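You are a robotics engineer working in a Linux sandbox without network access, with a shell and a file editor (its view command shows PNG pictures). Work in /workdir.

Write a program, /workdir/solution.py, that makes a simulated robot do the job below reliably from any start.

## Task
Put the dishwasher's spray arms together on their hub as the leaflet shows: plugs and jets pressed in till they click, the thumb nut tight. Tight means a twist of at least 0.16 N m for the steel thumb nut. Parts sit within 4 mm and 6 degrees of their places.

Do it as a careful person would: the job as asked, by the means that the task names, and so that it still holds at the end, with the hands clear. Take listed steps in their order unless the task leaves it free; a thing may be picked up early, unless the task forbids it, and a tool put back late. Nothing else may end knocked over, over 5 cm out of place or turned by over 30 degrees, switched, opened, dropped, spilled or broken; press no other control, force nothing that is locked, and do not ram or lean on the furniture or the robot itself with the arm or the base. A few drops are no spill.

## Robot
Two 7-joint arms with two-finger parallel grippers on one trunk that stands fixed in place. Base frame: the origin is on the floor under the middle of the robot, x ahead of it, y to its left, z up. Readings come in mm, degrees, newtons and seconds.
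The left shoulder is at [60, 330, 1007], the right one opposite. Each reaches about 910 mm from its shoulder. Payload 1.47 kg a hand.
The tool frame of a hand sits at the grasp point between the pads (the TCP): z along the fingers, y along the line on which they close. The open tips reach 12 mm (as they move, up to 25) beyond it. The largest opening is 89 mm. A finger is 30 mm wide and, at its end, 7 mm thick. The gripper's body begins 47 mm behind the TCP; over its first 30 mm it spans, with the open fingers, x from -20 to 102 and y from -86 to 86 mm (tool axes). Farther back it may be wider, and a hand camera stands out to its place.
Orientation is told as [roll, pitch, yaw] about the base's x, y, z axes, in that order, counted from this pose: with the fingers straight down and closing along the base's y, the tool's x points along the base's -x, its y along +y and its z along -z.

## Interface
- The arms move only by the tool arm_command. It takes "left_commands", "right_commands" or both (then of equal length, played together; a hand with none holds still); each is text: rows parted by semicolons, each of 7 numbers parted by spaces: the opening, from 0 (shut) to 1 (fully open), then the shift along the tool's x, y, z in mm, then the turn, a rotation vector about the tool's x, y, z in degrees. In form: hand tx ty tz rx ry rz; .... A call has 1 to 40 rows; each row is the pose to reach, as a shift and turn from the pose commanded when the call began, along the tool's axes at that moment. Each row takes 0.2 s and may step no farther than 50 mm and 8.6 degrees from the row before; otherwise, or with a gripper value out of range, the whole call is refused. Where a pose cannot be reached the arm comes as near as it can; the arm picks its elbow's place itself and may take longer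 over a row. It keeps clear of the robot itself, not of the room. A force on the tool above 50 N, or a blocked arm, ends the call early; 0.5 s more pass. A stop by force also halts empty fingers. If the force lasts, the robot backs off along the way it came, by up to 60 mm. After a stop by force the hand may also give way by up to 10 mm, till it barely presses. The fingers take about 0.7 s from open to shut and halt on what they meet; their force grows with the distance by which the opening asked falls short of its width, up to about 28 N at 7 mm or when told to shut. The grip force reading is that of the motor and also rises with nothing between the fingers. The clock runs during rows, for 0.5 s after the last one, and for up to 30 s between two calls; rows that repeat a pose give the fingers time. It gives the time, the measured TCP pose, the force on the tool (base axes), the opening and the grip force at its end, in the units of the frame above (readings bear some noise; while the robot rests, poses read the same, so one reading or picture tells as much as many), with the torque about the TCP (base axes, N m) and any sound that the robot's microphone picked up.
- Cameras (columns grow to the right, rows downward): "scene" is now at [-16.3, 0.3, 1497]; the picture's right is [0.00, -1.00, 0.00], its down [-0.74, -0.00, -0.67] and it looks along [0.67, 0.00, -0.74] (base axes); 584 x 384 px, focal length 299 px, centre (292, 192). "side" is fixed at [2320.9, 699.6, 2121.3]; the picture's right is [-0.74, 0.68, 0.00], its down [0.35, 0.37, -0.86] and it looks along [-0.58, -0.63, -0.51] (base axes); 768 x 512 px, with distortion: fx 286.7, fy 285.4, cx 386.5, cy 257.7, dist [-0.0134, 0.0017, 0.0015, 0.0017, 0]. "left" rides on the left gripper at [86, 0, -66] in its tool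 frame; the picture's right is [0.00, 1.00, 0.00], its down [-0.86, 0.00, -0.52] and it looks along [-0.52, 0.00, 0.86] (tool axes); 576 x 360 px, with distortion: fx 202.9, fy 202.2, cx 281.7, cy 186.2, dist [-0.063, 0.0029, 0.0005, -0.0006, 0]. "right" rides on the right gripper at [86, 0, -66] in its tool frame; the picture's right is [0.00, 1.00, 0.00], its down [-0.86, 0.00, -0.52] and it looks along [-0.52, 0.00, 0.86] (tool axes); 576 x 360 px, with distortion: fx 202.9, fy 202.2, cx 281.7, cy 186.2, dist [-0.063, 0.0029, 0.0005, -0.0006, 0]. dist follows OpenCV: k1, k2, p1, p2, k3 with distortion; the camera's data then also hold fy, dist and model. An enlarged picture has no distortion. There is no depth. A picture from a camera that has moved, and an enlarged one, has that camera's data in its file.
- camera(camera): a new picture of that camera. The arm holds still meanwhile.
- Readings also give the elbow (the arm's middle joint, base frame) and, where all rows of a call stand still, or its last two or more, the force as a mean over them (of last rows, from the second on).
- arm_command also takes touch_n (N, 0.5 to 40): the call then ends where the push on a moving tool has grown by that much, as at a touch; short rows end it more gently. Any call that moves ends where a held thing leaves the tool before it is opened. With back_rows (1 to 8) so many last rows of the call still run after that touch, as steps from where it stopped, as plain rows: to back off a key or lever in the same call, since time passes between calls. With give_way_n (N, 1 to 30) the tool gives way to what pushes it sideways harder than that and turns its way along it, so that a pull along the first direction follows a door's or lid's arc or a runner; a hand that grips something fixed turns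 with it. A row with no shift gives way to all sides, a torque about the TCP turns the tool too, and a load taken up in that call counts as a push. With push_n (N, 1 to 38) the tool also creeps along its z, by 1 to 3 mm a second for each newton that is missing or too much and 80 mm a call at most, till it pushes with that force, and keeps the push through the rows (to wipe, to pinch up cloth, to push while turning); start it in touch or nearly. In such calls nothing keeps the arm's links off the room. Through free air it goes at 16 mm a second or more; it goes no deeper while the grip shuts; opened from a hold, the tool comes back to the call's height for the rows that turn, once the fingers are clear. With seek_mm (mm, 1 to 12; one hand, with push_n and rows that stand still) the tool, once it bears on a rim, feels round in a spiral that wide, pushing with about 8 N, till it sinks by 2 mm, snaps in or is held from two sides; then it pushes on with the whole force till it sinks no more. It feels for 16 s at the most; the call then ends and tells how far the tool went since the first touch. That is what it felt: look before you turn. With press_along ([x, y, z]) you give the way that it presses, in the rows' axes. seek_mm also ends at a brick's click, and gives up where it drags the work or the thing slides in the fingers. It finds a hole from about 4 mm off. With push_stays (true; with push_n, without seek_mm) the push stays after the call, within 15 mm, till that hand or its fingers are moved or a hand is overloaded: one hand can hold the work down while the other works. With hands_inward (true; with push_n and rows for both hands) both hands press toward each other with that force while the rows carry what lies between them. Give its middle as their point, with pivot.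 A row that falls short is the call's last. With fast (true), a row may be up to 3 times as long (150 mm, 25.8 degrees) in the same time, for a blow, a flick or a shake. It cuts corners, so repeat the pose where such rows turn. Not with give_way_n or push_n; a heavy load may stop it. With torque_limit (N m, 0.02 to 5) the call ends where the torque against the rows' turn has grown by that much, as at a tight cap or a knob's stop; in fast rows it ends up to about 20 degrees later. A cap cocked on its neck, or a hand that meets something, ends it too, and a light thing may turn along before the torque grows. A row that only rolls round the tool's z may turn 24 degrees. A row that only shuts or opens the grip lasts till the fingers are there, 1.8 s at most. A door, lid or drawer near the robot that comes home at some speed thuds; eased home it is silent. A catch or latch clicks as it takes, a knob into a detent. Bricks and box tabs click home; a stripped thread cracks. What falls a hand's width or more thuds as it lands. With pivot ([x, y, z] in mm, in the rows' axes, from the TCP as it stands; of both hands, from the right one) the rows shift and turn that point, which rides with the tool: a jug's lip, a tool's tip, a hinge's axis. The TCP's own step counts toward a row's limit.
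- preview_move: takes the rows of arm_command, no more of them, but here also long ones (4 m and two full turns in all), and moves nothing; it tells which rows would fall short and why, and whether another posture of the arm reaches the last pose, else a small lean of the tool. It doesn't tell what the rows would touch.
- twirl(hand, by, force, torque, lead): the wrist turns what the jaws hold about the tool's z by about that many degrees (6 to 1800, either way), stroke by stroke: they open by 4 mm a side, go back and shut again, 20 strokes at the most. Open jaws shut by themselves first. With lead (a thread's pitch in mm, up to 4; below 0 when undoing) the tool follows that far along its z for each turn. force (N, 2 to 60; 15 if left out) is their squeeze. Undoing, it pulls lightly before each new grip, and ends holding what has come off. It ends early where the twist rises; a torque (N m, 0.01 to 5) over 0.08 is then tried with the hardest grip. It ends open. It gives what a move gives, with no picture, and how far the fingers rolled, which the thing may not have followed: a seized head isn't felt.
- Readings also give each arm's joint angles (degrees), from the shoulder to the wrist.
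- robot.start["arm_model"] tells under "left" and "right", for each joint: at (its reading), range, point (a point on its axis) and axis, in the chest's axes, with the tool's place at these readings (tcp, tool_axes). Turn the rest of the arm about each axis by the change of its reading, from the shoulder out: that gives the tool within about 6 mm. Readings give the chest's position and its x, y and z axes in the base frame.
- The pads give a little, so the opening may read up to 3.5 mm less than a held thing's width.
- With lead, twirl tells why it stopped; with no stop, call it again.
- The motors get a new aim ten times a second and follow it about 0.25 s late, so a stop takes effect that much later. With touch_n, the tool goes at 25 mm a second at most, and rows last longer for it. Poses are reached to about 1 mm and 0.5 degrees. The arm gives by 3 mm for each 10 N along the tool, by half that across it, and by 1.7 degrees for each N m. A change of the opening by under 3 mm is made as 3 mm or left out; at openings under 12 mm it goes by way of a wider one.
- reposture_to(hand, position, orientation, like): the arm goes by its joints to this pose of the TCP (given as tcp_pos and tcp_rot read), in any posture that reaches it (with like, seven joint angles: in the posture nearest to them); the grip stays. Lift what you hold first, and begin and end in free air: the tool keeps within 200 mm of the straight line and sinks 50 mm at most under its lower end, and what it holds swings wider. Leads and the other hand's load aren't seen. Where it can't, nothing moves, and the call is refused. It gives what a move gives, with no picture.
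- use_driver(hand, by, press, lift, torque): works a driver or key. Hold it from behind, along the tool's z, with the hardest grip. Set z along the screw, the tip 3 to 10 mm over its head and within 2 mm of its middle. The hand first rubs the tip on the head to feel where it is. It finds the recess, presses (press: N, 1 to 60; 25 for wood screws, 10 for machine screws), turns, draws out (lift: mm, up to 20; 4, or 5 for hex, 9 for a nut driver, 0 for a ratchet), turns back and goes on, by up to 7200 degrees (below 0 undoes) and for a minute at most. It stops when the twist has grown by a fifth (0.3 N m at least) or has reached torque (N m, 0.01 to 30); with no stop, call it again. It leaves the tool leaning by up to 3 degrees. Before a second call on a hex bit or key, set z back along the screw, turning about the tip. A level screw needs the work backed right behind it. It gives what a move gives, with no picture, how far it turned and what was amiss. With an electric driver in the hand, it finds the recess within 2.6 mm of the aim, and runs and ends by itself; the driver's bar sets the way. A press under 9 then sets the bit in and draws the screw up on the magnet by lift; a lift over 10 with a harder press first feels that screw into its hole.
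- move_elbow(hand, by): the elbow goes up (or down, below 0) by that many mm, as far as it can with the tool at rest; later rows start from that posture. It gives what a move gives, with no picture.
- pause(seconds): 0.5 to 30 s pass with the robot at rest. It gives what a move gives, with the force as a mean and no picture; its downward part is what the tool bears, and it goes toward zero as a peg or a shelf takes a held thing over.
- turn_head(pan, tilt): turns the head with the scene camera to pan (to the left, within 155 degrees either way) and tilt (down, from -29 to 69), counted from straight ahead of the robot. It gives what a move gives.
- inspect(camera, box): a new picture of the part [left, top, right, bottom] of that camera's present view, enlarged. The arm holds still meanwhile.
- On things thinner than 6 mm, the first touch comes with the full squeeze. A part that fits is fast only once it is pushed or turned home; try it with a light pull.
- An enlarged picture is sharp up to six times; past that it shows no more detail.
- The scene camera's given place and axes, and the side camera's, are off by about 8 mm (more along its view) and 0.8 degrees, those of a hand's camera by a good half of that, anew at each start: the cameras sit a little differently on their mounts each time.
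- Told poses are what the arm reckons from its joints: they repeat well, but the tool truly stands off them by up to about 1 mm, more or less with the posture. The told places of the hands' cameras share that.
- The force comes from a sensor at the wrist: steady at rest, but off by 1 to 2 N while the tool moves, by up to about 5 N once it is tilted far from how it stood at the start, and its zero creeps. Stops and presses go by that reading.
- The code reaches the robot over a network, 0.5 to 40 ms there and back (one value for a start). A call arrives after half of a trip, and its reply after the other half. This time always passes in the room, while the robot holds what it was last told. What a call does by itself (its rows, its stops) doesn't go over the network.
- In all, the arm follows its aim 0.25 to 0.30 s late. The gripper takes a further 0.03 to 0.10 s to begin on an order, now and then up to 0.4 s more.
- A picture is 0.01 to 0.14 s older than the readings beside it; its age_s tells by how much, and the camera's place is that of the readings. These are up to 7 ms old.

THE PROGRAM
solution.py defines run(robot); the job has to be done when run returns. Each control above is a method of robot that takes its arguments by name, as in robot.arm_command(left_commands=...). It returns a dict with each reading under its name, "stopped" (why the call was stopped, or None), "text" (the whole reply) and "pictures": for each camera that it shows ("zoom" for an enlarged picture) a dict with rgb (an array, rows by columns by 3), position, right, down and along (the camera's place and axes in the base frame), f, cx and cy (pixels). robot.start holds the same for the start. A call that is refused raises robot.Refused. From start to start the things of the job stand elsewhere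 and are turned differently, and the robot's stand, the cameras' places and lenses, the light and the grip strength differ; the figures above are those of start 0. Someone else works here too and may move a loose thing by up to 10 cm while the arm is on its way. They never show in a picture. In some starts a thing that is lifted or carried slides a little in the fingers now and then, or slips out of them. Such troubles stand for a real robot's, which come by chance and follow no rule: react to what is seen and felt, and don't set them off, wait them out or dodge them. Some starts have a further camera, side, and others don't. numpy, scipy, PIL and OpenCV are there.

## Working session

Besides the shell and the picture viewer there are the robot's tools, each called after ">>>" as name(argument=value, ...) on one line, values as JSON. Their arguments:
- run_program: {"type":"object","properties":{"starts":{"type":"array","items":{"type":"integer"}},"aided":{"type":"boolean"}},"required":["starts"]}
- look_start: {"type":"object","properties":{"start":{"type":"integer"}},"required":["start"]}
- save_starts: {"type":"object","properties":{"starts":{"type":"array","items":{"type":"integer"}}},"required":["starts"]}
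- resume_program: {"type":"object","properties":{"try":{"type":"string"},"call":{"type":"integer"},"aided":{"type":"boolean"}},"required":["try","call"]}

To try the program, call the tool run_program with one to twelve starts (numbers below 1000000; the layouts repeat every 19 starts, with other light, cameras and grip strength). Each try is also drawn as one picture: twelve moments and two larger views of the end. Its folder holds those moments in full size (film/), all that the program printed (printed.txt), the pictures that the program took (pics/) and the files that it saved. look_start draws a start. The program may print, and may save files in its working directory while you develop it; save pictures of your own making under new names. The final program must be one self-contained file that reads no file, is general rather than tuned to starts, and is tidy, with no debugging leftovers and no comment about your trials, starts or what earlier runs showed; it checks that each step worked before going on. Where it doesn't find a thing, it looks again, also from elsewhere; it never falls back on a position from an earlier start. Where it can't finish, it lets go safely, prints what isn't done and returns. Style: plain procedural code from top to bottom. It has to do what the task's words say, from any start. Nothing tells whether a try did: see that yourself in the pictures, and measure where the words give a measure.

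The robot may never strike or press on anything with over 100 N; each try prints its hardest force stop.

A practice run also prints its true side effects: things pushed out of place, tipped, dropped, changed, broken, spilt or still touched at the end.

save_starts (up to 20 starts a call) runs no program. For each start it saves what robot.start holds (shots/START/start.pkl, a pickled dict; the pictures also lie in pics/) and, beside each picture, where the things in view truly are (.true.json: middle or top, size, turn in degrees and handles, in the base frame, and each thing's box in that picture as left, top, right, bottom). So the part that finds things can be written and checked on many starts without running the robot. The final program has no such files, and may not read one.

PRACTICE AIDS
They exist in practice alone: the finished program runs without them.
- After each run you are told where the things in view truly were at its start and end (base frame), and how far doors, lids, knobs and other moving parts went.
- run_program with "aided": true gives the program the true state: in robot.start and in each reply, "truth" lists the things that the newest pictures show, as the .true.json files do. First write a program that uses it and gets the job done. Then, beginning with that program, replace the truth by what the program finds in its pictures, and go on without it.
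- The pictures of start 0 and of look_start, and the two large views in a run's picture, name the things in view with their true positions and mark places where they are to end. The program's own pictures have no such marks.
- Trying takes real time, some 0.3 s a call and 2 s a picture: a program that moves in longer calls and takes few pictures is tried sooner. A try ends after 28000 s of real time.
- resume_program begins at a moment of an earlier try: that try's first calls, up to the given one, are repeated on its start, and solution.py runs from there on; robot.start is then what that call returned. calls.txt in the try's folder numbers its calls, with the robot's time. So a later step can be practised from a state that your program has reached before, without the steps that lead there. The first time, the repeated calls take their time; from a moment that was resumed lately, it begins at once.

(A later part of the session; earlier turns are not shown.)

```bash
cd /workdir && cat src/30_motion.py src/40_see.py
```

```text
# ---------------------------------------------------------------- moving

def call(control, **arguments):
    """Works one of the robot's controls, keeps its readings and counts the clicks heard."""
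    reply = getattr(state['robot'], control)(**arguments)
    state['readings'].update(reply)
    for line in reply['text'].lower().splitlines():
        if line.startswith('heard'):
            state['clicks'] += line.count('snap') + line.count('click')
    return reply


def reading(hand, name):
    return np.array(state['readings'][f'{hand}_{name}'], float)


def pose(hand):
    R = Rotation.from_euler('xyz', reading(hand, 'tcp_rot'), degrees=True).as_matrix()
    return reading(hand, 'tcp_pos'), R @ np.diag([-1.0, 1.0, -1.0])


def position(hand):
    return reading(hand, 'tcp_pos')


def rows(hand, poses):
    p0, R0 = pose(hand)
    opening = min(state['opening'][hand] / 88.8, 1.0)
    return '; '.join(' '.join(f'{v:.3f}' for v in (opening, *(p - p0) @ R0, *rotvec(R0.T @ R))) for p, R in poses)


def line(hand, p, R, step, hold):
    """Evenly spaced poses from where the hand is to p and R."""
    p0, R0 = pose(hand)
    swing = np.zeros(3) if R is None else rotvec(R @ R0.T)
    count = int(np.clip(np.ceil(max(np.linalg.norm(p - p0) / step, np.linalg.norm(swing) / 7)), 1, 40 - hold))
    return [(p0 + (p - p0) * k / count, turn(swing, k / count) @ R0) for k in [*range(1, count + 1)] + [count] * hold]


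def follow(hand, poses, **options):
    """Runs the hand through the poses. Tells whether it was stopped on the way."""
    reply = call('arm_command', **{hand + '_commands': rows(hand, poses)}, **options)
    check_held(hand)
    return bool(reply['stopped'])


def both_follow(paths, **options):
    call('arm_command', **{hand + '_commands': rows(hand, paths[hand]) for hand in HANDS}, **options)


def check_held(hand):
    held = state['held'][hand]
    if held and reading(hand, 'gripper_width') < 0.6 * WIDTH[held['name']]:
        state['held'][hand] = None
        raise Trouble(f"the {held['name']} slipped out of the fingers")


def move(hand, p, R=None, step=30, hold=1, **options):
    return follow(hand, line(hand, p, R, step, hold), **options)


def shift(hand, by, **options):
    return move(hand, position(hand) + by, **options)


def set_fingers(hand, opening):
    state['opening'][hand] = opening
    if opening:
        state['held'][hand] = None
    follow(hand, [pose(hand)])
    return reading(hand, 'gripper_width')


def reposture(hand, p, R):
    """Goes to a pose by the joints, in the posture with the elbow up and the wrist unwound."""
    angles = Rotation.from_matrix(R @ np.diag([-1.0, 1.0, -1.0])).as_euler('xyz', degrees=True)
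    try:
        call('reposture_to', hand=hand, position=p.tolist(), orientation=angles.tolist(),
             like=[4, -15, 0, 135, 0, 45, 4])
    except state['robot'].Refused:
        move(hand, p, R)
    check_held(hand)


def arrive(hand, p, R, step=30):
    """A straight move that has to get there."""
    move(hand, p, R, step)
    if np.linalg.norm(position(hand) - p) > 3:
        move(hand, p, R, step)
    if np.linalg.norm(position(hand) - p) > 6 or np.linalg.norm(rotvec(R @ pose(hand)[1].T)) > 4:
        raise Trouble(f'the {hand} hand did not get to where it was sent')


def rise(hand):
    """Lifts the hand to a height at which it and its load clear all that is on the table."""
    lack = state['table'][hand] + 190 - position(hand)[2]
    if lack > 8:
        shift(hand, lack * Z, step=20, hold=0)


def travel(hand, p, R, opening=None):
    """Goes to a pose by way of the clear height."""
    above = p + max(state['table'][hand] + 190 - p[2], 0) * Z
    if np.linalg.norm(level(p - position(hand))) > 40 or np.linalg.norm(rotvec(R @ pose(hand)[1].T)) > 25:
        rise(hand)
        joints = reading(hand, 'joint angles')
        if abs(joints[2]) > 75 or abs(joints[4]) > 110 or np.linalg.norm(rotvec(R @ pose(hand)[1].T)) > 120:
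            park(hand)
        state['opening'][hand] = opening or state['opening'][hand]
        move(hand, above, R, hold=0)
        if np.linalg.norm(position(hand) - above) > 25 or np.linalg.norm(rotvec(R @ pose(hand)[1].T)) > 8:
            reposture(hand, above, R)
    state['opening'][hand] = opening or state['opening'][hand]
    arrive(hand, p, R)


def park(hand):
    """Takes the hand out of the way, to its own side."""
    p, R = np.array([470.0, 430.0 * SIDE[hand], 980.0]), leaning(10 * SIDE[hand], 15)
    if np.linalg.norm(position(hand) - p) > 20 or np.linalg.norm(rotvec(R @ pose(hand)[1].T)) > 10:
        rise(hand)
        if np.linalg.norm(rotvec(R @ pose(hand)[1].T)) < 150:
            move(hand, p, R, hold=0)
        joints = reading(hand, 'joint angles')
        if np.linalg.norm(position(hand) - p) > 20 or np.abs(joints[[2, 4, 6]]).max() > 60:
            reposture(hand, p, R)


def creep(hand, p, R, direction, stations):
    """Comes up to a pose along a direction, mending the sideways error at each station short of it."""
    for short in stations:
        arrive(hand, p - short * direction, R, step=15)


def note_free_force(hand):
    state['free force'][hand] = reading(hand, 'ft_force')


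def unload(hand):
    """Gives way to the force on the hand till it is about gone, so that nothing springs when the fingers open."""
    for _ in range(8):
        load = reading(hand, 'ft_force') - state['free force'][hand]
        if np.linalg.norm(load) < 3:
            return
        shift(hand, 0.55 * load, step=5)


# ---------------------------------------------------------------- seeing

def note_lens(hand):
    """Keeps the hand camera's lens and its place on the tool."""
    picture = state['robot'].start['pictures'].get(hand) or call('camera', camera=hand)['pictures'][hand]
    p, R = pose(hand)
    state['lens'][hand] = {
        'eye': (np.array(picture['position']) - p) @ R,
        'axes': np.array([picture['right'], picture['down'], picture['along']]) @ R,
        'f': picture['f'], 'centre': np.array([picture['cx'], picture['cy']]),
        'k1': picture.get('dist', [0.0])[0], 'size': np.array(picture['rgb'].shape[1::-1])}


def look(hand, at=None, half=None, into_hand=False):
    """An undistorted picture from the hand's camera: all of it, or some mm (half) round a point."""
    lens, (p, R) = state['lens'][hand], pose(hand)
    middle = extent = lens['size'] / 2
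    if at is not None:
        d = lens['axes'] @ ((at - p) @ R - lens['eye'])
        flat = np.clip(d[:2] / max(d[2], 30.0), -1.6, 1.6)
        extent = extent * np.clip(half * lens['f'] / max(d[2], 30.0) / extent[1], 1 / 6, 1)
        middle = np.clip(lens['centre'] + lens['f'] * flat * (1 + lens['k1'] * flat @ flat),
                         extent, lens['size'] - extent)
    box = [int(round(v)) for v in (*(middle - extent), *(middle + extent))]
    view = make_view(call('inspect', camera=hand, box=box)['pictures']['zoom'], state['correction'][hand])
    if not into_hand:
        block_hand(view, p, R, float(reading(hand, 'gripper_width')))
        held = state['held'][hand]
        for part in placed(SHAPES[held['name']], p + R @ held['p'], R @ held['R']) if held else []:
            foot, axis, length, radius = part
            points = outline([(foot - 1.5 * axis, axis, length + 3, radius + 1.5)], view['eye'], (), 4)[0]
            block_out(view, points[(points - view['eye']) @ view['axes'][2] > 10])
    return view


def lookouts(hand):
    """Takes the hand to one place after another from which its camera overlooks the table."""
    for x, y, z, toward in ((570, 200, 1010, 0), (640, 30, 1000, -20), (620, 380, 1000, 0), (700, 200, 980, -10)):
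        travel(hand, np.array([x, y * SIDE[hand], z], float), leaning(toward * SIDE[hand], 33),
               None if state['held'][hand] else 88.8)
        yield look(hand)


def colour_mask(view, kind):
    """Where the picture shows the green of the trays, the colour of a jet or the black of a plug."""
    r, g, b = cv2.split(cv2.GaussianBlur(np.asarray(view['rgb'], np.float32), (0, 0), 1.0) + 4)
    if kind == 'tray':
        return (g > 1.25 * r) & (g > 1.1 * b)
    if kind == 'blue jet':
        return (b > 1.6 * r) & (b > 1.25 * g)
    if kind == 'yellow jet':
        return (g > 1.55 * b) & (r > 0.95 * g) & (r < 1.9 * g)
    bright = np.maximum(np.maximum(r, g), b)
    return bright < 0.62 * cv2.medianBlur(np.minimum(bright, 255).astype(np.uint8), 61)


def on_table(point):
    return 420 < point[0] < 915 and abs(point[1]) < 600


def candidates(view, name, table):
    """Places in a wide picture where the middle of a part may be, the likeliest first."""
    found = []
    if name == 'plug' or 'jet' in name:
        mask = (colour_mask(view, name) & (view['free'] > 0)).astype(np.uint8)
        if name == 'plug':
            mask = cv2.morphologyEx(cv2.morphologyEx(mask, cv2.MORPH_CLOSE, np.ones((5, 5))),
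                                    cv2.MORPH_OPEN, np.ones((6, 6)))
        _, _, stats, centres = cv2.connectedComponentsWithStats(mask)
        for area, centre in zip(stats[1:, cv2.CC_STAT_AREA], centres[1:]):
            point = sight_point(view, centre + 0.5, table + 17)
            ratio = area * pixel_size(view, point) ** 2 / (0.85 * WIDTH[name] * HEIGHT[name])
            if 0.15 < ratio < 4:
                found.append((-abs(np.log(ratio)), point))
    else:
        shape = SHAPES[name] if name == 'hub' else SHAPES[name][:2]
        foot = table + (0 if name == 'hub' else TRAY_FLOOR)
        for x in range(480, 900, 120):
            for y in range(-540, 600, 120):
                places, scores = sweep(view, shape, np.array([x, y, foot]), np.eye(3), 62.5, 2.5)
                peaks = (scores > 0.12) & (scores == cv2.dilate(scores, np.ones((11, 11))))
                found += zip(scores[peaks], places[peaks] + HEIGHT.get(name, 0) / 2 * Z)
    chosen = []
    for _, point in sorted(found, key=lambda item: -item[0]):
        if on_table(point) and all(np.linalg.norm(point - other) > 20 for other in chosen):
            chosen.append(point)
    return chosen


def floor_under(view, point, table):
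    """The height of what a part stands on: a tray's floor where green lies round it, else the table."""
    around = np.array([point + 30 * heading(a) for a in range(0, 360, 10)])
    around[:, 2] = table
    pixels = project(view, around)
    green = sample(colour_mask(view, 'tray').astype(np.float32) * view['free'], pixels).sum()
    return table + TRAY_FLOOR * (green > 0.3 * sample(view['free'], pixels).sum())


def resting_poses(name, middle, floor):
    """The ways in which a part can rest at a place: a list of poses for each."""
    half = HEIGHT[name] / 2
    ways = [(0, half + (2 if 'jet' in name else 0), [0])]
    if name == 'plug' or 'jet' in name:
        ways += [(90, WIDTH[name] / 2, range(0, 360, 15)), (180, half, [0])]
    for tilt, height, yaws in ways:
        turns = [turn(Z, yaw) @ turn(Y, tilt) for yaw in yaws]
        yield [(level(middle) + (floor + height) * Z - half * R[:, 2], R) for R in turns]


def colour_share(view, name, p, R):
    """How much of what should be the part has its colour."""
    points = np.array([p + R @ [0, 0, h * HEIGHT[name]] for h in (0.5, 0.6, 0.7)])
    spread = np.array([a * view['axes'][0] + b * view['axes'][1] for a in (-1, 0, 1) for b in (-1, 0, 1)])
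    pixels = project(view, (points[:, None] + 0.22 * WIDTH[name] * spread).reshape(-1, 3))
    return sample(colour_mask(view, name).astype(np.float32), pixels).mean()


def best_yaw(view, shape, p, yaws, screens=()):
    return best_of(view, shape, [(p, turn(Z, yaw)) for yaw in yaws], 0, 2.5, screens)[2]


def examine(hand, name, middle, reach):
    """Takes a close look for a loose part round a place. Gives (quality, p, R)."""
    shape, arm = SHAPES[name], 'arm' in name
    view = look(hand, middle, WIDTH[name] * 0.7 + reach + 8)
    if not in_picture(view, np.array([middle + WIDTH[name] / 2 * heading(a) for a in range(0, 360, 45)])).all():
        return 0.0, middle, np.eye(3)
    floor = floor_under(view, middle, state['table'][hand])
    results = []
    for poses in resting_poses(name, middle, floor):
        _, p, R = best_of(view, shape[:2] if arm else shape, poses, reach, 1.0 if 'jet' in name else 1.5)
        results.append(fit(view, shape[:2] if arm else shape, p, R,
                           [3, 3, state['doubt'][hand], 0, 0, 8 * (len(poses) > 1)]))
    quality, p, R = max(results, key=lambda result: result[0])
    if 'jet' in name and colour_share(view, name, p, R) < 0.4:
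        return 0.0, p, R
    if arm and quality > 0.4:
        view = look(hand, p + TUBE_HEIGHT * Z, 200)
        R = best_yaw(view, shape, p, np.arange(-180, 0, 1.0))
        whole, _, R = fit(view, shape, p, R, [1.5, 1.5, 1, 0, 0, 2])
        quality = min(quality, 2 * whole)
    return quality, p, R


def middle_of(name, p, R):
    return p + HEIGHT[name] / 2 * R[:, 2]


def search(hand, name):
    """Looks the table over, from several places if need be, for a loose part. Gives its pose."""
    for view in lookouts(hand):
        best = (0.0,)
        for guess in candidates(view, name, state['table'][hand])[:4]:
            best = max(best, examine(hand, name, guess, 14), key=lambda result: result[0])
            if best[0] > 0.6:
                break
        if best[0] > 0.4:
            return best[1:]
    raise Trouble(f'no {name} was found')


def find_table(hand, name):
    """A first measure of the table's height, from how large a part of known size looks."""
    for view in lookouts(hand):
        best = (0.0,)
        for guess in candidates(view, name, state['table'][hand])[:3]:
            close, ray = look(hand, guess, 60), (guess - view['eye']) / (guess[2] - view['eye'][2])
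            poses = [(guess + ray * up - HEIGHT[name] / 2 * Z, np.eye(3)) for up in range(-60, 61, 6)]
            _, p, R = best_of(close, SHAPES[name][:2], poses, 12, 1.5)
            best = max(best, fit(close, SHAPES[name][:2], p, R, [4, 4, 8, 0, 0, 0]), key=lambda result: result[0])
        if best[0] > 0.5:
            return best[1]
    raise Trouble(f'no {name} was found')


def calibrate(hand, name):
    """Views one part from several sides, to learn how the camera really sits and how high the table is."""
    park(OTHER[hand])
    state['correction'][hand] = np.zeros(6)
    p = find_table(hand, name)
    top, lens, sightings = HEIGHT[name] * Z, state['lens'][hand], []
    circles = [drum(0, 0, part[3]) for part in SHAPES[name][:2]]
    point, toward = p + top, radial(hand, p)
    for yaw, lean, roll, distance in ((0, 22, 0, 280), (0, 12, 35, 210), (0, -14, 0, 210), (0, 12, -35, 210),
                                      (-60, 15, 0, 200), (0, 22, 0, 200), (60, 15, 0, 200)):
        R = turn(Z, toward + yaw) @ turn(X, roll) @ leaning(0, lean)
        move(hand, point - R @ (distance * lens['axes'][2] + lens['eye']), R, hold=2)
        view = look(hand, point, 42)
        ray = view['axes'][2]
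        _, found, _ = best_of(view, circles, [(point + ray * d, np.eye(3)) for d in (-10, 0, 10)], 18, 1.5)
        quality, found, _ = fit(view, circles, found, np.eye(3), [6, 6, 8, 0, 0, 0])
        if quality > 0.5:
            sightings.append((view['eye'], view['axes'], found))
    if len(sightings) < 6:
        raise Trouble(f'the {name} was lost from sight')
    correction, point, misfit = solve_mount(sightings)
    if misfit > 1.5:
        raise Trouble(f'the views of the {name} do not agree')
    state['correction'][hand], state['doubt'][hand] = correction, 1.0
    state['table'][hand] = point[2] - HEIGHT[name] - TRAY_FLOOR


def hub_at(hand):
    return level(state['hub']) + state['table'][hand] * Z


def see_hub(hand, near=None, reach=30):
    """Measures where the hub stands and how its arms are turned. Tells whether it was seen."""
    p = hub_at(hand) if near is None else near
    core = list(SHAPES['hub'])
    for name in state['mounted']:
        core += placed(SHAPES[name][:2], SEAT[name] * Z, np.eye(3))
    view = look(hand, p + 70 * Z, 125 + reach)
    _, p, _ = best_of(view, core, [(p, np.eye(3))], reach, 2.0)
    quality, p, _ = fit(view, core, p, np.eye(3), [3, 3, 1, 0, 0, 0])
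    if quality < 0.3:
        return False
    top = [part for part in core if part[0][2] + part[2] > 80]
    quality, p, _ = fit(look(hand, p + 120 * Z, 35), top, p, np.eye(3), [1.5, 1.5, 0.7, 0, 0, 0], span=1.5)
    if quality < 0.3:
        return False
    state['hub'] = p
    return True


def see_arms(hand):
    """Measures how the arms on the hub are turned."""
    if 'thick arm' not in state['mounted']:
        return
    hub = hub_at(hand)
    view = look(hand, hub + 90 * Z, 220)
    screens = placed(SHAPES['hub'], hub, np.eye(3))
    for name in ('thin arm', 'thick arm'):
        if name in state['mounted']:
            p, known = hub + SEAT[name] * Z, state['yaw'][name]
            R = best_yaw(view, SHAPES[name], p, known + np.arange(-90, 90, 1.0), screens)
            _, _, R = fit(view, SHAPES[name], p, R, [1, 1, 1, 0, 0, 1.5], screens)
            state['yaw'][name] = wrap(bearing(R[:, 0]) + 60, 180) - 60
            screens = screens + placed(SHAPES[name], p, R)


def search_hub(hand):
    """Looks the table over for the hub. Gives the wide picture in which it was found."""
    for view in lookouts(hand):
        for guess in candidates(view, 'hub', state['table'][hand])[:3]:
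            if see_hub(hand, guess, 10):
                return view
    raise Trouble('the hub was not found')


def see_held(hand):
    """Measures how the part sits in the fingers."""
    held, (p, R) = state['held'][hand], pose(hand)
    name = held['name']
    shape, middle = SHAPES[name], p + R @ middle_of(name, held['p'], held['R'])
    view = look(hand, middle, WIDTH[name] * 0.7 + 18, into_hand=True)
    across = np.cross(R[:, 1], middle - view['eye'])
    plane = across / np.linalg.norm(across), 0.15 * R[:, 1]
    _, q, Q = best_of(view, shape, [(p + R @ held['p'], R @ held['R'])], 12, 1.0, plane=plane)
    quality, q, Q = fit(view, shape, q, Q, [2, 1, 2, 0, 2, 0], frame=R, span=1.5)
    if quality < 0.25:
        raise Trouble(f'the {name} could not be made out in the fingers')
    held['p'], held['R'] = (q - p) @ R, R.T @ Q
```

```bash
cd /workdir && sed -n 1,400p src/50_steps.py
```

```text
# ---------------------------------------------------------------- picking up and putting down

def grasp_for(hand, name, p, R, camera_side):
    """The tool's pose for gripping a part that lies at p and R."""
    width = WIDTH[name]
    if abs(R[2, 2]) < 0.5:
        axis = level(R[:, 2])
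        for roll in (0, 10, -10, 20, -20, 30, -30):
            tool = turn(axis, roll) @ leaning(bearing(camera_side * axis), 0)
            tcp = p + (PLUG_STUB + 17) * axis - 14 * tool[:, 2]
            if slack(hand, tcp + 60 * Z, tool) > 10:
                break
        return tcp, tool
    if 'arm' in name:
        tool = leaning(wrap(bearing(R[:, 0]) + 80, 180) - 80, 25)
    else:
        tool = leaning(radial(hand, p), 40)
    return p + GRIP_HEIGHT[name] * Z - lowest_corner(tool, width) - 2 * level(tool[:, 2]), tool


def pick_up(hand, name, p, R, camera_side=1):
    """Grips a loose part, looking at it again on the way down, and lifts it."""
    for height in (85, 85, 85, 35):
        tcp, tool = grasp_for(hand, name, p, R, camera_side)
        if height < 85 or np.linalg.norm(position(hand) - tcp - height * Z) > 10:
            travel(hand, tcp + height * Z, tool, WIDTH[name] + 18)
            quality, p, R = examine(hand, name, middle_of(name, p, R), 14 if height == 85 else 6)
            if quality < 0.35:
                raise Trouble(f'the {name} is not where it was')
    tcp, tool = grasp_for(hand, name, p, R, camera_side)
    arrive(hand, tcp + 22 * Z, tool)
    note_free_force(hand)
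    if move(hand, tcp, tool, step=4, touch_n=5):
        unload(hand)
        if position(hand)[2] > tcp[2] + 4:
            raise Trouble(f'the fingers met something on the way down to the {name}')
        shift(hand, 2 * Z)
    if abs(set_fingers(hand, 0) - WIDTH[name] + 0.5) > 3.5:
        set_fingers(hand, WIDTH[name] + 18)
        raise Trouble(f'the fingers did not close on the {name}')
    tcp, tool = pose(hand)
    state['held'][hand] = {'name': name, 'p': (p - tcp) @ tool * [1, 0, 1], 'R': tool.T @ R, 'side': camera_side}
    state['taken at'][hand] = tcp, tool
    shift(hand, 25 * Z, step=6)
    see_held(hand)


def put_back(hand):
    """Sets the held part down where it was taken from."""
    p, R = state['taken at'][hand]
    park(OTHER[hand])
    travel(hand, p + 45 * Z, R)
    note_free_force(hand)
    move(hand, p - 6 * Z, R, step=3, touch_n=3)
    let_go(hand, 45 * Z)


def tool_for(hand, point, axis, tool):
    """The pose, near these tool axes, that puts the held part's origin at the point and its z along the axis."""
    held = state['held'][hand]
    swing = np.cross(tool @ held['R'][:, 2], axis)
    angle = np.degrees(np.arctan2(np.linalg.norm(swing), tool @ held['R'][:, 2] @ axis))
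    tool = turn(swing / (np.linalg.norm(swing) + 1e-12), angle) @ tool
    return point - tool @ held['p'], tool


def held_origin(hand):
    p, R = pose(hand)
    return p + R @ state['held'][hand]['p']


def line_up(hand, point, axis, tool):
    """Brings the held part to a point, coming down the axis, with a last look at how it sits in the fingers."""
    creep(hand, *tool_for(hand, point, axis, tool), -axis, (22, 10))
    see_held(hand)
    creep(hand, *tool_for(hand, point, axis, tool), -axis, (6, 3, 0))


def let_go(hand, retreat, wider=16):
    unload(hand)
    set_fingers(hand, reading(hand, 'gripper_width') + wider)
    shift(hand, retreat, step=15)


# ---------------------------------------------------------------- the hub

def hub_in_reach():
    """Whether the right hand, which gets at the small parts, reaches both ends of an arm on the hub."""
    return np.linalg.norm(level(state['hub'] - SHOULDER['right'])) < state['hub range'] and 45 < state['hub'][1] < 150


def place_for_hub(view):
    """The spot nearest the robot, in front of both hands, at which the hub stands clear of the trays."""
    mask = cv2.morphologyEx(colour_mask(view, 'tray').astype(np.uint8), cv2.MORPH_OPEN, np.ones((3, 3)))
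    trays = []
    for contour in cv2.findContours(mask, cv2.RETR_EXTERNAL, cv2.CHAIN_APPROX_SIMPLE)[0]:
        rim = np.float32([sight_point(view, pixel + 0.5, state['table']['left'] + 14)[:2] for pixel in contour[:, 0]])
        if cv2.contourArea(rim) > 4000 and on_table(rim.mean(0)):
            trays.append(cv2.boxPoints(cv2.minAreaRect(rim)))
    spots = [np.array([x, y, 0.0]) for x in range(720, 800, 2) for y in range(60, 140, 5)
             if all(cv2.pointPolygonTest(tray, (x, y), True) < -HUB_RADIUS - 9 for tray in trays)]
    if not spots:
        raise Trouble('there is no room for the hub')
    return min(spots, key=lambda spot: np.linalg.norm(level(spot - SHOULDER['right'])) + 0.8 * abs(spot[1] - 90))


def lose_hub(what):
    state['hub known'] = False
    raise Trouble(f'{what} is not where it was')


def grip_hub(hand):
    """Grips the hub by its spindle, or by the thin arm's boss. Gives the TCP from the hub's foot and the way out."""
    width, height = (36, 112) if 'thin arm' in state['mounted'] else (16, 90 if 'thick arm' in state['mounted'] else 52)
    hub = hub_at(hand)
    tool = leaning(radial(hand, hub), 40 if np.linalg.norm(level(hub - SHOULDER[hand])) < 820 else 52)
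    grip = height * Z - lowest_corner(tool, width) - 4 * level(tool[:, 2])
    way_out = (110 + max(90 - height, 0)) * Z - 70 * level(tool[:, 2])
    travel(hand, hub + grip + way_out, tool, width + 30)
    if not see_hub(hand):
        lose_hub('the hub')
    hub = hub_at(hand)
    note_free_force(hand)
    if (move(hand, hub + grip + 0.35 * way_out, tool, step=8, touch_n=6)
            or move(hand, hub + grip, tool, step=5, touch_n=6) or abs(set_fingers(hand, 0) - width) > 4):
        let_go(hand, way_out, 30)
        lose_hub('the hub')
    return grip, way_out


def fetch_hub():
    """Finds the hub and, unless it stands well, slides it to where both hands can work on it."""
    park('right')
    goal = place_for_hub(search_hub('left'))
    state['hub range'] = max(np.linalg.norm(level(goal - SHOULDER['right'])) + 8, 815)
    for _ in range(3):
        if hub_in_reach():
            break
        grip, way_out = grip_hub('left')
        hub = state['hub']
        corner = np.array([goal[0], hub[1], 0] if goal[0] > hub[0] else [hub[0], goal[1], 0])
        for spot, tolerance in ((corner, 15), (goal, 3)):
            for _ in range(6):
                lack = level(spot + grip - position('left'))
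                if np.linalg.norm(lack) < tolerance or shift('left', lack, step=8):
                    break
        let_go('left', way_out, 30)
        if not see_hub('left', level(goal) + state['table']['left'] * Z):
            lose_hub('the hub')
    if not hub_in_reach():
        raise Trouble('the hub could not be brought into reach')
    state['hub known'] = True
    if 'thick arm' in state['mounted']:
        survey_hub('left')


def confirm_hub(hand):
    """Measures the hub from where the hand is; if it has been moved, it will have to be fetched again."""
    if not (see_hub(hand) and hub_in_reach()):
        lose_hub('the hub')


def survey_hub(hand):
    """Looks down on the hub and measures where it stands and how its arms are turned."""
    hub = hub_at(hand)
    toward = radial(hand, hub)
    travel(hand, hub + 225 * Z - 95 * heading(toward), leaning(toward, 42))
    confirm_hub(hand)
    see_arms(hand)


def turn_arm(name, yaw):
    """Swings an arm on the hub to a yaw, with the left hand's fingers astride it."""
    if name == 'thin arm':
        radius, width = 135, 12
    else:
        radius, width = (226, 34) if 'thin arm' in state['mounted'] else (170, 31)
    centre = hub_at('left') + (SEAT[name] + HEIGHT[name] / 2) * Z
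    poses = []
    for angle in np.linspace(state['yaw'][name], yaw, 2 + min(int(abs(yaw - state['yaw'][name]) / 1.5), 36)):
        roll = turn(heading(angle), 20 + max(-95 - min(yaw, state['yaw'][name]), 0))
        tool = roll @ leaning(angle, 25)
        poses.append((centre - radius * heading(angle) - roll @ (7 * Z) - lowest_corner(tool, width), tool))
    park('right')
    p, R = poses[0]
    travel('left', p - 70 * R[:, 2], R, width + 18)
    if move('left', p, R, step=6, touch_n=4):
        shift('left', -70 * R[:, 2])
        lose_hub(f'the {name}')
    set_fingers('left', width + 2)
    follow('left', poses[1:] + poses[-1:] * 2)
    set_fingers('left', width + 14)
    shift('left', -70 * poses[-1][1][:, 2], step=12)
    survey_hub('left')


def working_yaw():
    """Square to the right arm's reach, an arm on the hub has both ends equally near."""
    return radial('right', state['hub']) - 90


def prepare(hand, arm=None):
    """Sees to it that the hub stands well, the arm to be worked on lies well and the other hand is out of the way."""
    if not state['hub known']:
        if state['held']['left']:
            put_back('left')
        fetch_hub()
    if arm and not state['held']['left'] and abs(state['yaw'][arm] - working_yaw()) > 7:
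        turn_arm(arm, working_yaw())
    park(OTHER[hand])


def take(hand, name):
    """Finds a part and picks it up, unless the hand holds it already."""
    if state['held'][hand]:
        return
    p, R = search(hand, name)
    if 'arm' in name:
        state.setdefault('lay', wrap(bearing(R[:, 0]) + 90, 180) - 90)
    if name == 'plug':
        end = max(state['open ends'], key=lambda end: end * -R[1, 2])
        pick_up(hand, name, p, R, -end)
    else:
        pick_up(hand, name, p, R)


# ---------------------------------------------------------------- the leaflet's steps

def over_stud(hand, name, tool):
    """Brings the held part to just above the stud."""
    p, R = tool_for(hand, hub_at(hand) + (STUD_TOP + 28) * Z, Z, tool)
    aside = 45 * R[:, 1] if 'arm' in name else 0
    travel(hand, p - 50 * heading(bearing(R[:, 2])) + aside, R)
    confirm_hub(hand)
    line_up(hand, hub_at(hand) + (STUD_TOP + 3) * Z, Z, tool)


def thread_on(hand, name):
    """Slides the ring or an arm down the spindle and lets it go."""
    take(hand, name)
    yaw = state['yaw'].get('thick arm', working_yaw())
    tool = leaning(radial(hand, state['hub']), 40) if name == 'ring' else leaning(yaw, 25)
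    over_stud(hand, name, tool)
    # The spindle would meet the gripper's body before the ring is quite down; it slides the rest by itself.
    bottom = state['table'][hand] + SEAT[name] + (10 if name == 'ring' else 0)
    note_free_force(hand)
    shift(hand, (bottom - held_origin(hand)[2]) * Z, step=5, touch_n=7)
    unload(hand)
    if held_origin(hand)[2] > state['table'][hand] + 105:
        rise(hand)
        raise Trouble(f'the {name} did not go onto the spindle')
    if not shift(hand, 9 * tool[:, 1], step=2, touch_n=3):
        rise(hand)
        lose_hub('the spindle')
    let_go(hand, 30 * Z - 40 * tool[:, 2])
    state['mounted'].append(name)
    state['yaw'][name] = yaw


def mount(hand, name):
    """Puts the ring or an arm on the hub and checks that it lies on its seat."""
    prepare(hand, 'thick arm' if name == 'thin arm' else None)
    if name not in state['mounted']:
        thread_on(hand, name)
    survey_hub(hand)
    p = hub_at(hand) + SEAT[name] * Z
    view = look(hand, p + HEIGHT[name] * Z, 40)
    quality, q, _ = fit(view, SHAPES[name][:2], p, np.eye(3), [2, 2, 4, 0, 0, 0],
                        placed(SHAPES['hub'], hub_at(hand), np.eye(3)))
    if quality < 0.3 or abs(q[2] - p[2]) > 4:
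        raise Trouble(f'the {name} does not sit on the hub')


def outward(end):
    """The direction from the hub to the thick arm's right (1) or left (-1) end."""
    return end * heading(state['yaw']['thick arm'])


def mouth_at(hand, end):
    return hub_at(hand) + (SEAT['thick arm'] + TUBE_HEIGHT) * Z + TUBE_END * outward(end)


def see_end(hand, end):
    """Measures an end of the thick arm and notes whether it is open. Gives the middle of its mouth."""
    hub = mouth_at(hand, 0)
    view = look(hand, mouth_at(hand, end), 60)
    turns = [turn(Z, bearing(outward(end)) + a) @ turn(Y, 90) for a in np.arange(-12, 12.1, 0.5)]
    brightness = np.asarray(view['rgb'], np.float32).max(2)
    for plugged, shape in ((True, PLUGGED_END), (False, OPEN_END)):
        _, p, R = best_of(view, shape, [(hub + TUBE_END * R[:, 2], R) for R in turns], 6 if plugged else 3, 1.5)
        quality, p, R = fit(view, shape, p, R, [2, 2, 1, 0, 0, 0.5], span=2.0)
        patch = p + np.array([[0, across, along] for across in range(-10, 11, 5) for along in (-3, 0, 3)]) @ R.T
        beyond, steel = (np.median(sample(brightness, project(view, patch + along * R[:, 2]))) for along in (9, -30))
        if quality > 0.4 and (beyond < 0.55 * steel or not plugged):
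            state['open ends'] = state['open ends'] - {end} if plugged else state['open ends'] | {end}
            state['yaw']['thick arm'] = bearing(end * (p - hub))
            return p
    lose_hub('the end of the thick arm')


def plug_tool():
    """Tool axes for holding a plug at either end: leaning over from the right arm's side, the camera to the left."""
    return turn(outward(1), 43) @ leaning(bearing(outward(-1)), 0)


def start_plug():
    """Sticks a plug into an open end of the thick arm."""
    prepare('right', 'thick arm')
    take('right', 'plug')
    end = -state['held']['right']['side']
    p, R = tool_for('right', mouth_at('right', end), outward(end), plug_tool())
    travel('right', p - 65 * R[:, 2] - 45 * R[:, 0], R)
    mouth = see_end('right', end)
    if end not in state['open ends']:
        put_back('right')
        raise Trouble('that end has its plug already')
    out = outward(end)
    p, R = tool_for('right', mouth + 25 * out, out, plug_tool())
    arrive('right', p - 50 * R[:, 2], R)
    line_up('right', mouth + 3 * out, out, plug_tool())
    note_free_force('right')
    touched = shift('right', -26 * out, step=2, touch_n=5)
    if not touched or (mouth - held_origin('right')) @ out < 6.5:
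        unload('right')
        shift('right', 35 * out, step=8)
        raise Trouble('the plug did not go into the tube')
    let_go('right', -65 * R[:, 2])
    state['open ends'] -= {end}


def fit_plugs():
    """Sticks both plugs in and presses them home, one hand against the other, so that the hub isn't pushed away."""
    while state['open ends']:
        start_plug()
    if not state['hub known']:
        prepare('left', 'thick arm')
    for hand in HANDS:
        end = -SIDE[hand]
        out = outward(end)
        if hand == 'left':
            tool = leaning(bearing(-out), 25)
        else:
            tool = turn(out, 45) @ turn(np.cross(Z, out), 6) @ leaning(bearing(-out), 0)
        corner = max((tool @ [x, 0, tip_length(0) - 0.5] for x in (-15, 15)), key=lambda c: -c @ out)
        travel(hand, mouth_at(hand, end) + 54 * out - corner - 75 * tool[:, 2], tool, 40)
        back = see_end(hand, end) + 19 * out
        if state['open ends']:
            raise Trouble('a plug is not in its tube')
        set_fingers(hand, 0)
        creep(hand, back - corner - 2 * Z + 6 * out, tool, -out, (20, 8, 0))
    touched = [shift(hand, 15 * outward(SIDE[hand]), step=2, touch_n=3) for hand in HANDS]
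    for force in (18, 26, 32, 38) if all(touched) else ():
        # The right arm, at full stretch, is the softer one and has farther to go for the same force.
        p, R = pose('right')
        both_follow({'right': [(p + 3 * outward(-1), R)] * 10, 'left': [pose('left')] * 10},
                    push_n=force, hands_inward=True)
        if state['clicks'] >= 2:
            break
    both_follow({hand: [(position(hand) + k * outward(-SIDE[hand]), pose(hand)[1]) for k in range(8, 65, 8)]
                 for hand in HANDS})
    for hand in HANDS:
        shift(hand, -60 * pose(hand)[1][:, 2])
        park(hand)
    if not all(touched):
        lose_hub('a plug')
    if state['clicks'] < 2:
        raise Trouble('a plug did not click')


def socket_at(hand, at):
    return hub_at(hand) + (SEAT['thin arm'] + SOCKET_TOP) * Z + at * heading(state['yaw']['thin arm'])


def see_socket(hand, at, name):
    """Measures a socket of the thin arm and notes whether its jet is in it. Gives the middle of its mouth."""
    hub = socket_at(hand, 0)
    view = look(hand, socket_at(hand, at) + 5 * Z, 40)
    turns = np.degrees(np.arange(-24, 25, 4) / abs(at)) + state['yaw']['thin arm']
    for filled, shape in ((True, FILLED_SOCKET), (False, EMPTY_SOCKET)):
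        _, p, R = best_of(view, shape, [(hub + at * heading(yaw), np.eye(3)) for yaw in turns], 4, 0.7)
        quality, p, R = fit(view, shape, p, R, [2, 2, 1, 0, 0, 0], span=1.0)
        if quality > 0.45 and (not filled or colour_share(view, name, p - 8 * Z, R) > 0.4):
            state['filled'] = state['filled'] | {at} if filled else state['filled'] - {at}
            state['yaw']['thin arm'] = bearing((p - hub) * at)
            return p
    lose_hub('a socket of the thin arm')


def start_jet(name, at):
    """Sticks a jet into the socket that lies so far along the thin arm."""
    take('right', name)
    toward = radial('right', socket_at('right', at))
    tool = leaning(toward, 40)
    travel('right', *tool_for('right', socket_at('right', at) + 35 * Z - 40 * heading(toward), Z, tool))
    mouth = see_socket('right', at, name)
    if at in state['filled']:
        put_back('right')
        return
```

```bash
cd /workdir && sed -n '401,$p' src/50_steps.py
```

```text
    line_up('right', mouth + 3 * Z, Z, tool)
    note_free_force('right')
    touched = shift('right', -26 * Z, step=2, touch_n=4)
    if not touched or mouth[2] - held_origin('right')[2] < 3 + abs(at) / 24:  # the arm tips a little under the touch
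        unload('right')
        shift('right', 30 * Z, step=8)
        raise Trouble(f'the {name} did not go into its socket')
    let_go('right', 32 * Z)
    state['filled'] |= {at}


def press_jet(hand, name, at, forces):
    """Presses on a jet's top with shut fingers, harder and harder, till it clicks."""
    mouth = socket_at(hand, at)
    tool = leaning(radial(hand, mouth), np.clip(0.13 * (np.linalg.norm(level(mouth - SHOULDER[hand])) - 490), 15, 40))
    travel(hand, mouth + 34 * Z - lowest_corner(tool, 0), tool, 32)
    mouth = see_socket(hand, at, name)
    if at not in state['filled']:
        raise Trouble(f'the {name} is not in its socket')
    set_fingers(hand, 0)
    creep(hand, mouth + 21 * Z - lowest_corner(tool, 0), tool, -Z, (4, 0))
    note_free_force(hand)
    for force in forces if shift(hand, -20 * Z, step=2, touch_n=4) else ():
        follow(hand, [pose(hand)] * 10, push_n=min(force + state['free force'][hand][2], 38),
               press_along=(-Z @ pose(hand)[1]).tolist())
        if state['clicks']:
            break
    unload(hand)
    shift(hand, 35 * Z, step=10)


def fit_jet(name, at):
    """Puts a jet into its socket and presses it home. For a hard push the other hand keeps the hub from tipping."""
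    prepare('right', 'thin arm')
    if at not in state['filled']:
        start_jet(name, at)
    press_jet('right', name, at, (16, 23, 29))
    if not state['clicks']:
        hand = 'right' if at > 0 else 'left'
        park('right')
        _, way_out = grip_hub(OTHER[hand])
        shift(OTHER[hand], -14 * Z, step=3)
        press_jet(hand, name, at, (26, 33, 38, 38))
        park(hand)
        let_go(OTHER[hand], way_out, 30)
    if not state['clicks']:
        raise Trouble(f'the {name} did not click')


def nut_pose(angle):
    """The right hand's pose for gripping the nut on the stud, swung round it by an angle."""
    tool = leaning(radial('right', state['nut']) + angle, 40)
    return state['nut'] + GRIP_HEIGHT['nut'] * Z - lowest_corner(tool, WIDTH['nut']) - 2 * level(tool[:, 2]), tool


def regrip_nut(angle):
    """Swings the open fingers round the nut and shuts them on it. Gives the twist that is read with them open."""
    now = wrap(bearing(pose('right')[1][:, 2]) - radial('right', state['nut']))
    poses = [nut_pose(a) for a in np.linspace(now, angle, 2 + int(abs(angle - now) / 7))[1:]]
    follow('right', poses + poses[-1:] * 2)
    note_free_force('right')
    free_twist = twist_on_nut()
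    if abs(set_fingers('right', 0) - WIDTH['nut']) > 4:
        set_fingers('right', 48)
        lose_hub('the nut')
    return free_twist


def twist_on_nut():
    """The torque with which the right hand turns the nut home, as the wrist reads it."""
    lever = (position('right') - state['nut']) / 1000
    return (reading('right', 'torque') + np.cross(lever, reading('right', 'ft_force')))[2]


def turn_nut(degrees, sink, **options):
    """Turns the gripped nut clockwise while sinking by some mm. Tells whether the hand was stopped."""
    (p, R), axis = pose('right'), state['nut']
    poses = [(axis + turn(Z, -degrees * k) @ (p - axis) - sink * k * Z, turn(Z, -degrees * k) @ R)
             for k in np.linspace(0, 1, 2 + int(degrees / 5.5))[1:]]
    return follow('right', poses + poses[-1:] * 2, **options)


def release_nut(sunk):
    """Opens the fingers. The load that they lose tells how far the nut's axis was off."""
    load = reading('right', 'ft_force')
    set_fingers('right', 48)
    state['nut'] = state['nut'] + np.clip(0.3 * level(load - reading('right', 'ft_force')), -1.5, 1.5)
    state['nut'][2] = max(state['nut'][2] - sunk, state['table']['right'] + SEAT['nut'])


def start_nut():
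    """Sets the nut on the stud and gives it a first turn."""
    take('right', 'nut')
    over_stud('right', 'nut', leaning(radial('right', state['hub']) + 30, 40))
    if not shift('right', -12 * Z, step=1.5, touch_n=3):
        rise('right')
        lose_hub('the stud')
    state['nut'] = held_origin('right')
    turn_nut(70, 2.0)
    release_nut(0)
    state['mounted'].append('nut')


def return_to_nut():
    """Brings the fingers back round a nut that was left on the stud."""
    survey_hub('right')
    state['nut'] = level(state['hub']) + state['nut'][2] * Z
    p, R = nut_pose(0)
    travel('right', p + 45 * Z, R, 48)
    move('right', p, R, step=5, touch_n=6)
    width = set_fingers('right', 0)
    set_fingers('right', 48)
    if abs(width - WIDTH['nut']) > 4:
        state['mounted'].remove('nut')
        raise Trouble('the nut is not on the stud')


def tighten_nut():
    """Turns the nut on in small steps. Tells whether the twist came to well over what is asked."""
    free_twist, twist = regrip_nut(15), 0
    for _ in range(16):
        turn_nut(1.5, 0)
        twist = max(twist, twist_on_nut() - free_twist)
        if twist > 2 * TIGHT:
            break
    release_nut(0)
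    return twist > 1.4 * TIGHT


def screw_nut():
    """Turns the nut down the stud, nearly a quarter turn at a time, till it is tight."""
    prepare('right')
    if 'nut' not in state['mounted']:
        start_nut()
    else:
        return_to_nut()
    for _ in range(45):
        regrip_nut(40)
        stopped = turn_nut(80, PITCH * 80 / 360, torque_limit=1.5 * TIGHT)
        release_nut(PITCH * 80 / 360)
        if stopped and tighten_nut():
            shift('right', 50 * Z)
            return
    regrip_nut(0)
    if not shift('right', 20 * Z, step=2, touch_n=4):
        p, R = pose('right')
        state['held']['right'] = {'name': 'nut', 'p': (state['nut'] + 20 * Z - p) @ R, 'R': R.T}
        state['mounted'].remove('nut')
    raise Trouble('the nut did not get tight')


def square_arms():
    """Lays the arms on the hub in line with each other, as the leaflet draws them."""
    prepare('left')
    survey_hub('left')
    for name in ('thick arm', 'thin arm') * 2:
        yaw = state['lay'] if name == 'thick arm' else state['yaw']['thick arm']
        if abs(state['yaw'][name] - yaw) > 2:
            turn_arm(name, yaw)
    if abs(state['yaw']['thin arm'] - state['yaw']['thick arm']) > 3:
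        raise Trouble('the arms are not in line')


def attempt(what, step, *arguments):
    """Tries a step several times. Tells whether it worked."""
    state['clicks'] = 0
    for _ in range(7):
        try:
            for hand in HANDS:
                if not state['held'][hand] and not state['opening'][hand] and reading(hand, 'gripper_width') > 3:
                    let_go(hand, 40 * Z)
            step(*arguments)
            return True
        except (Trouble, state['robot'].Refused) as trouble:
            print(f'{what}: {trouble}')
    return False


def fresh_state(robot):
    state.update({'robot': robot, 'readings': dict(robot.start), 'clicks': 0, 'lens': {}, 'taken at': {},
                  'opening': dict.fromkeys(HANDS, 88.8), 'held': dict.fromkeys(HANDS),
                  'free force': dict.fromkeys(HANDS, np.zeros(3)), 'correction': dict.fromkeys(HANDS, np.zeros(6)),
                  'table': dict.fromkeys(HANDS, 740.0), 'doubt': dict.fromkeys(HANDS, 6.0),
                  'hub known': False, 'mounted': [], 'yaw': {}, 'open ends': {1, -1}, 'filled': set()})


def get_ready():
    for hand in HANDS:
        note_lens(hand)
    for hand in HANDS:
        reposture(hand, np.array([500.0, 300.0 * SIDE[hand], 980.0]), leaning(0, 15))


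def clear_hands():
    for hand in HANDS:
        if state['held'][hand]:
            put_back(hand)
        park(hand)


def run(robot):
    fresh_state(robot)
    steps = [('getting ready', get_ready),
             ('checking the right camera', calibrate, 'right', 'ring'),
             ('checking the left camera', calibrate, 'left', 'thick arm'),
             ('the bearing ring', mount, 'right', 'ring'),
             ('the thick arm', mount, 'left', 'thick arm'),
             ('the plugs', fit_plugs),
             ('the thin arm', mount, 'left', 'thin arm'),
             ('the right blue jet', fit_jet, 'blue jet', 170),
             ('the left blue jet', fit_jet, 'blue jet', -170),
             ('the right yellow jet', fit_jet, 'yellow jet', 80),
             ('the left yellow jet', fit_jet, 'yellow jet', -80),
             ('the thumb nut', screw_nut),
             ('lining the arms up', square_arms)]
    for index, step in enumerate(steps):
        if not attempt(*step):
            print('Not done: ' + ', '.join(step[0] for step in steps[index:]))
            break
    attempt('clearing the hands', clear_hands)
```

```bash
cd /workdir && cat dev/dbg.py dev/build.sh dev/L.sh dev/tr.sh dev/sum.sh dev/res.py; ls runs | tail -12; ls runs/027*; ls dev
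```

```text
# ================= practice-only logging
import pickle as _pk, traceback as _tb, builtins as _b, time as _time, inspect as _ins
np.set_printoptions(suppress=True,precision=1,linewidth=200)
_LOG=open('log.txt','w'); _REC=[]; _D={'n':0,'truth':[],'seen':{},'depth':0}
def print(*a): _LOG.write(' '.join(str(x) for x in a)+'\n'); _LOG.flush()
_NM={'hub':'hub','ring':'ring','thick arm':'thick','thin arm':'thin','plug':'plug','blue jet':'blue','yellow jet':'yellow','nut':'nut'}
def _tr(name,mid):
    T=[t for t in _D['truth'] if _NM[name] in t['name']]
    if not T: return 'no truth'
    t=min(T,key=lambda t:np.linalg.norm(np.array(t['centre'])-mid)); return f"err={mid-t['centre']} tyaw={t['yaw']} tilt={t['tilt']}"
_call=call
def call(control,**k):
    _D['n']+=1
    try: r=_call(control,**k)
    except Exception as e: print(f"  #{_D['n']} {control} REFUSED {e}"); raise
    if 'truth' in r and r.get('pictures'):
        _D['truth']=r['truth']
        for t in r['truth']:
            if 'tray' in t['name'] or 'hub' in t['name'] or 'leaflet' in t['name']:
                o=_D['seen'].get(t['name'])
                if o is not None and np.abs(np.array(o)-t['centre']).max()>3: print('!! moved',t['name'],o,t['centre'],t['yaw'])
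                _D['seen'][t['name']]=t['centre']
    if control not in('inspect','camera'):
        ex=' | '.join(l[:230] for l in r['text'].split('\n') if not l.startswith(('left_','right_','time_s','chest','head pan','left joints allow','right joints allow','stops so far','left joints','right joints')))
        for h in('left','right'):
            if h+'_commands' in k or k.get('hand')==h:
                f=lambda v:' '.join(f'{x:g}' for x in v)
                print(f"  #{_D['n']} t={r['time_s']} {h[0]} p={f(r[h+'_tcp_pos'])} r={f(r[h+'_tcp_rot'])} F={f(r[h+'_ft_force'])} T={f(r[h+'_torque'])} w={r[h+'_gripper_width']} j={f(np.round(r[h+'_joint angles']))} {'' if control=='arm_command' else control} {ex}")
    else: _D['pic']={a:b for a,b in list(r['pictures'].values())[0].items() if a!='rgb'}
    return r
_look=look
def look(hand,at=None,half=None,into_hand=False):
    v=_look(hand,at,half,into_hand); fr=_ins.stack()
    _REC.append(dict(n=_D['n'],h=hand,tag=fr[1].function,up=[f.function for f in fr[2:7]],cam=_D['pic'],pose=pose(hand),w=float(reading(hand,'gripper_width')),truth=_D['truth'],zoom=True,into=into_hand,fits=[],
        state=_pk.loads(_pk.dumps({k:x for k,x in state.items() if k not in('robot','readings')}))))
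    v['rec']=_REC[-1]; return v
_fit=fit
def fit(view,shape,p,R,freedom,screens=(),**k):
    o=_fit(view,shape,p,R,freedom,screens,**k); view['rec']['fits'].append(dict(q=o[0],p=o[1],R=o[2],p0=p,R0=R,shape=shape,screens=list(screens))); _D['q']=_D.get('q',[])[-3:]+[round(float(o[0]),2)]; _D['qs'].append(round(float(o[0]),2)); return o
_D['qs']=[]
def _wrap(name,tell):
    f=globals()[name]
    def g(*a,**k):
        _D['qs']=[]; o=None
        try:
            o=f(*a,**k); return o
        finally:
            try: print(f"> {len(_REC)-1} {name} {' '.join(str(x) for x in a if isinstance(x,(str,int)))} q={_D['qs'][-7:]}",tell(o,*a))
            except Exception as e: print(f"> {len(_REC)-1} {name} q={_D['qs'][-7:]} FAILED")
    globals()[name]=g
_wrap('examine',lambda o,h,n,*a:f"{middle_of(n,*o[1:])} z={o[2][:,2].round(1)} yaw={bearing(o[2][:,0]):.1f} "+_tr(n,middle_of(n,*o[1:])))
_wrap('see_hub',lambda o,h,*a:f"{o} {state['hub']} "+_tr('hub',state['hub']+64.5*Z))
_wrap('see_arms',lambda o,h:f"{ {k:round(float(v),1) for k,v in state['yaw'].items()} } true "+str([t['yaw'] for t in _D['truth'] if 'wash' in t['name'] or 'rinse arm' in t['name']]))
def _held(o,h):
    H=state['held'][h]; p,R=pose(h); m=middle_of(H['name'],H['p'],H['R']); z=H['R'][:,2]
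    return f"{H['name']} mid={m} pitch={np.degrees(np.arctan2(z[0],-z[2])):.1f} "+_tr(H['name'],p+R@m)
_wrap('see_held',_held)
def _end(o,h,end):
    T=[t for t in _D['truth'] if 'wash' in t['name']]
    return f"{o} open={state['open ends']} yaw={state['yaw']['thick arm']:.1f} "+(f"err={o-T[0]['centre']-end*205*heading(T[0]['yaw'])} tyaw={T[0]['yaw']}" if T else '')
_wrap('see_end',_end)
def _sock(o,h,at,n):
    T=[t for t in _D['truth'] if 'rinse arm' in t['name']]
    return f"{o} {at in state['filled']} yaw={state['yaw']['thin arm']:.1f} "+(f"err={o-T[0]['centre']-at*heading(T[0]['yaw'])-11.5*Z} tyaw={T[0]['yaw']}" if T else '')
_wrap('see_socket',_sock)
_wrap('calibrate',lambda o,h,n:f"{state['correction'][h].round(2).tolist()} table={state['table'][h]:.1f}")
_wrap('place_for_hub',lambda o,v:o)
_attempt=attempt
def attempt(what,step,*a):
    print('==',what,'#',_D['n'],'cpu',round(_time.process_time())); o=_attempt(what,step,*a); _pk.dump(_REC,open('rec.pkl','wb')); return o
_run=run
def run(robot):
    try: _run(robot)
    except Exception: print(_tb.format_exc())
    _pk.dump(_REC,open('rec.pkl','wb')); print('== end #',_D['n'],'cpu',round(_time.process_time()))
#!/bin/bash
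cd /workdir; if [ "$1" = final ]; then cat src/*.py > solution.py; else cat src/*.py dev/dbg.py $1 > solution.py; fi; python3 -m py_compile solution.py
#!/bin/bash
# L.sh run from to [width]: calls from..to, short form
d=$(ls -d /workdir/runs/$1* | head -1); awk -v a=$2 -v b=$3 '{ if ($1 ~ /^#/) n=substr($1,2)+0; if (n>=a && n<=b) print }' $d/log.txt | sed -E 's/ t=[0-9.]+//; s/stopped in row ([0-9]+) \([a-z ]+\): the (force on the tool changed|torque grew).*/STOP\1 \2/' | ( [ -z "$T" ] && sed -E 's/ T=[^w]* w=/ w=/' || cat ) | ( [ -z "$J" ] && sed -E 's/ j=[-0-9 ]*/ /' || cat ) | cut -c1-${4:-170}
#!/bin/bash
# troubles only
for d in /workdir/runs/$1*; do echo "--- $(basename $d)"; grep -v -E '^(  #|> |== )' $d/log.txt | cut -c1-170 | uniq -c; grep -E 'REFUSED|thud|crack|left the tool|leaves' $d/log.txt | sed -E 's/ p=.* j=[-0-9 ]*/ /' | cut -c1-200; tail -1 $d/log.txt; done
#!/bin/bash
# sum.sh run-prefix : findings and troubles
d=$(ls -d /workdir/runs/$1* | head -1); grep -v -E '^  #' $d/log.txt | cut -c1-${2:-190}
"""res.py RUN CALL codefile : builds a solution.py that resumes with the program's state at that call"""
import sys,glob,pickle,base64,subprocess
run,n,code=sys.argv[1],int(sys.argv[2]),open(sys.argv[3]).read()
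d=glob.glob(f'/workdir/runs/{run}*')[0]
R=[r for r in pickle.load(open(d+'/rec.pkl','rb')) if r['n']<=n]
st=R[-1]['state']
src=f'''
import base64 as _b64
def _run(robot):
    fresh_state(robot)
    state.update(_pk.loads(_b64.b64decode({base64.b64encode(pickle.dumps(st))!r})))
    _D['n']={n}
    call('pause',seconds=0.5)
    for h in ('left','right'):
        state['opening'][h]=0 if state['held'][h] else float(reading(h,'gripper_width'))
'''+''.join('    '+l+'\n' for l in code.split('\n'))
open('/tmp/extra.py','w').write(src)
subprocess.run(['/workdir/dev/build.sh','/tmp/extra.py']); print('state from call',R[-1]['n'],R[-1]['tag'],d)
022_start10
022_start18
022_start3
022_start9
023_start9
024_start9
025_start9
026_start10
027_start0
027_start1
027_start2
027_start4
runs/027_start0:
calls.txt
film
film.png
log.txt
pics
printed.txt
rec.pkl
solution.py

runs/027_start1:
calls.txt
film
film.png
log.txt
pics
printed.txt
rec.pkl
solution.py

runs/027_start2:
calls.txt
film
film.png
log.txt
pics
printed.txt
rec.pkl
solution.py

runs/027_start4:
calls.txt
film
film.png
log.txt
pics
printed.txt
rec.pkl
solution.py
L.sh
a1.py
base0.py
build.sh
c1.py
cal1.py
dbg.py
e1.py
e2.py
e3.py
e4.py
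e5.py
e6.py
e7.py
e8.py
e9.py
geo.py
kin.py
lint.py
log.sh
mont.py
off.py
p1.py
p2.py
p3.py
recs.py
res.py
sum.sh
tr.sh
```

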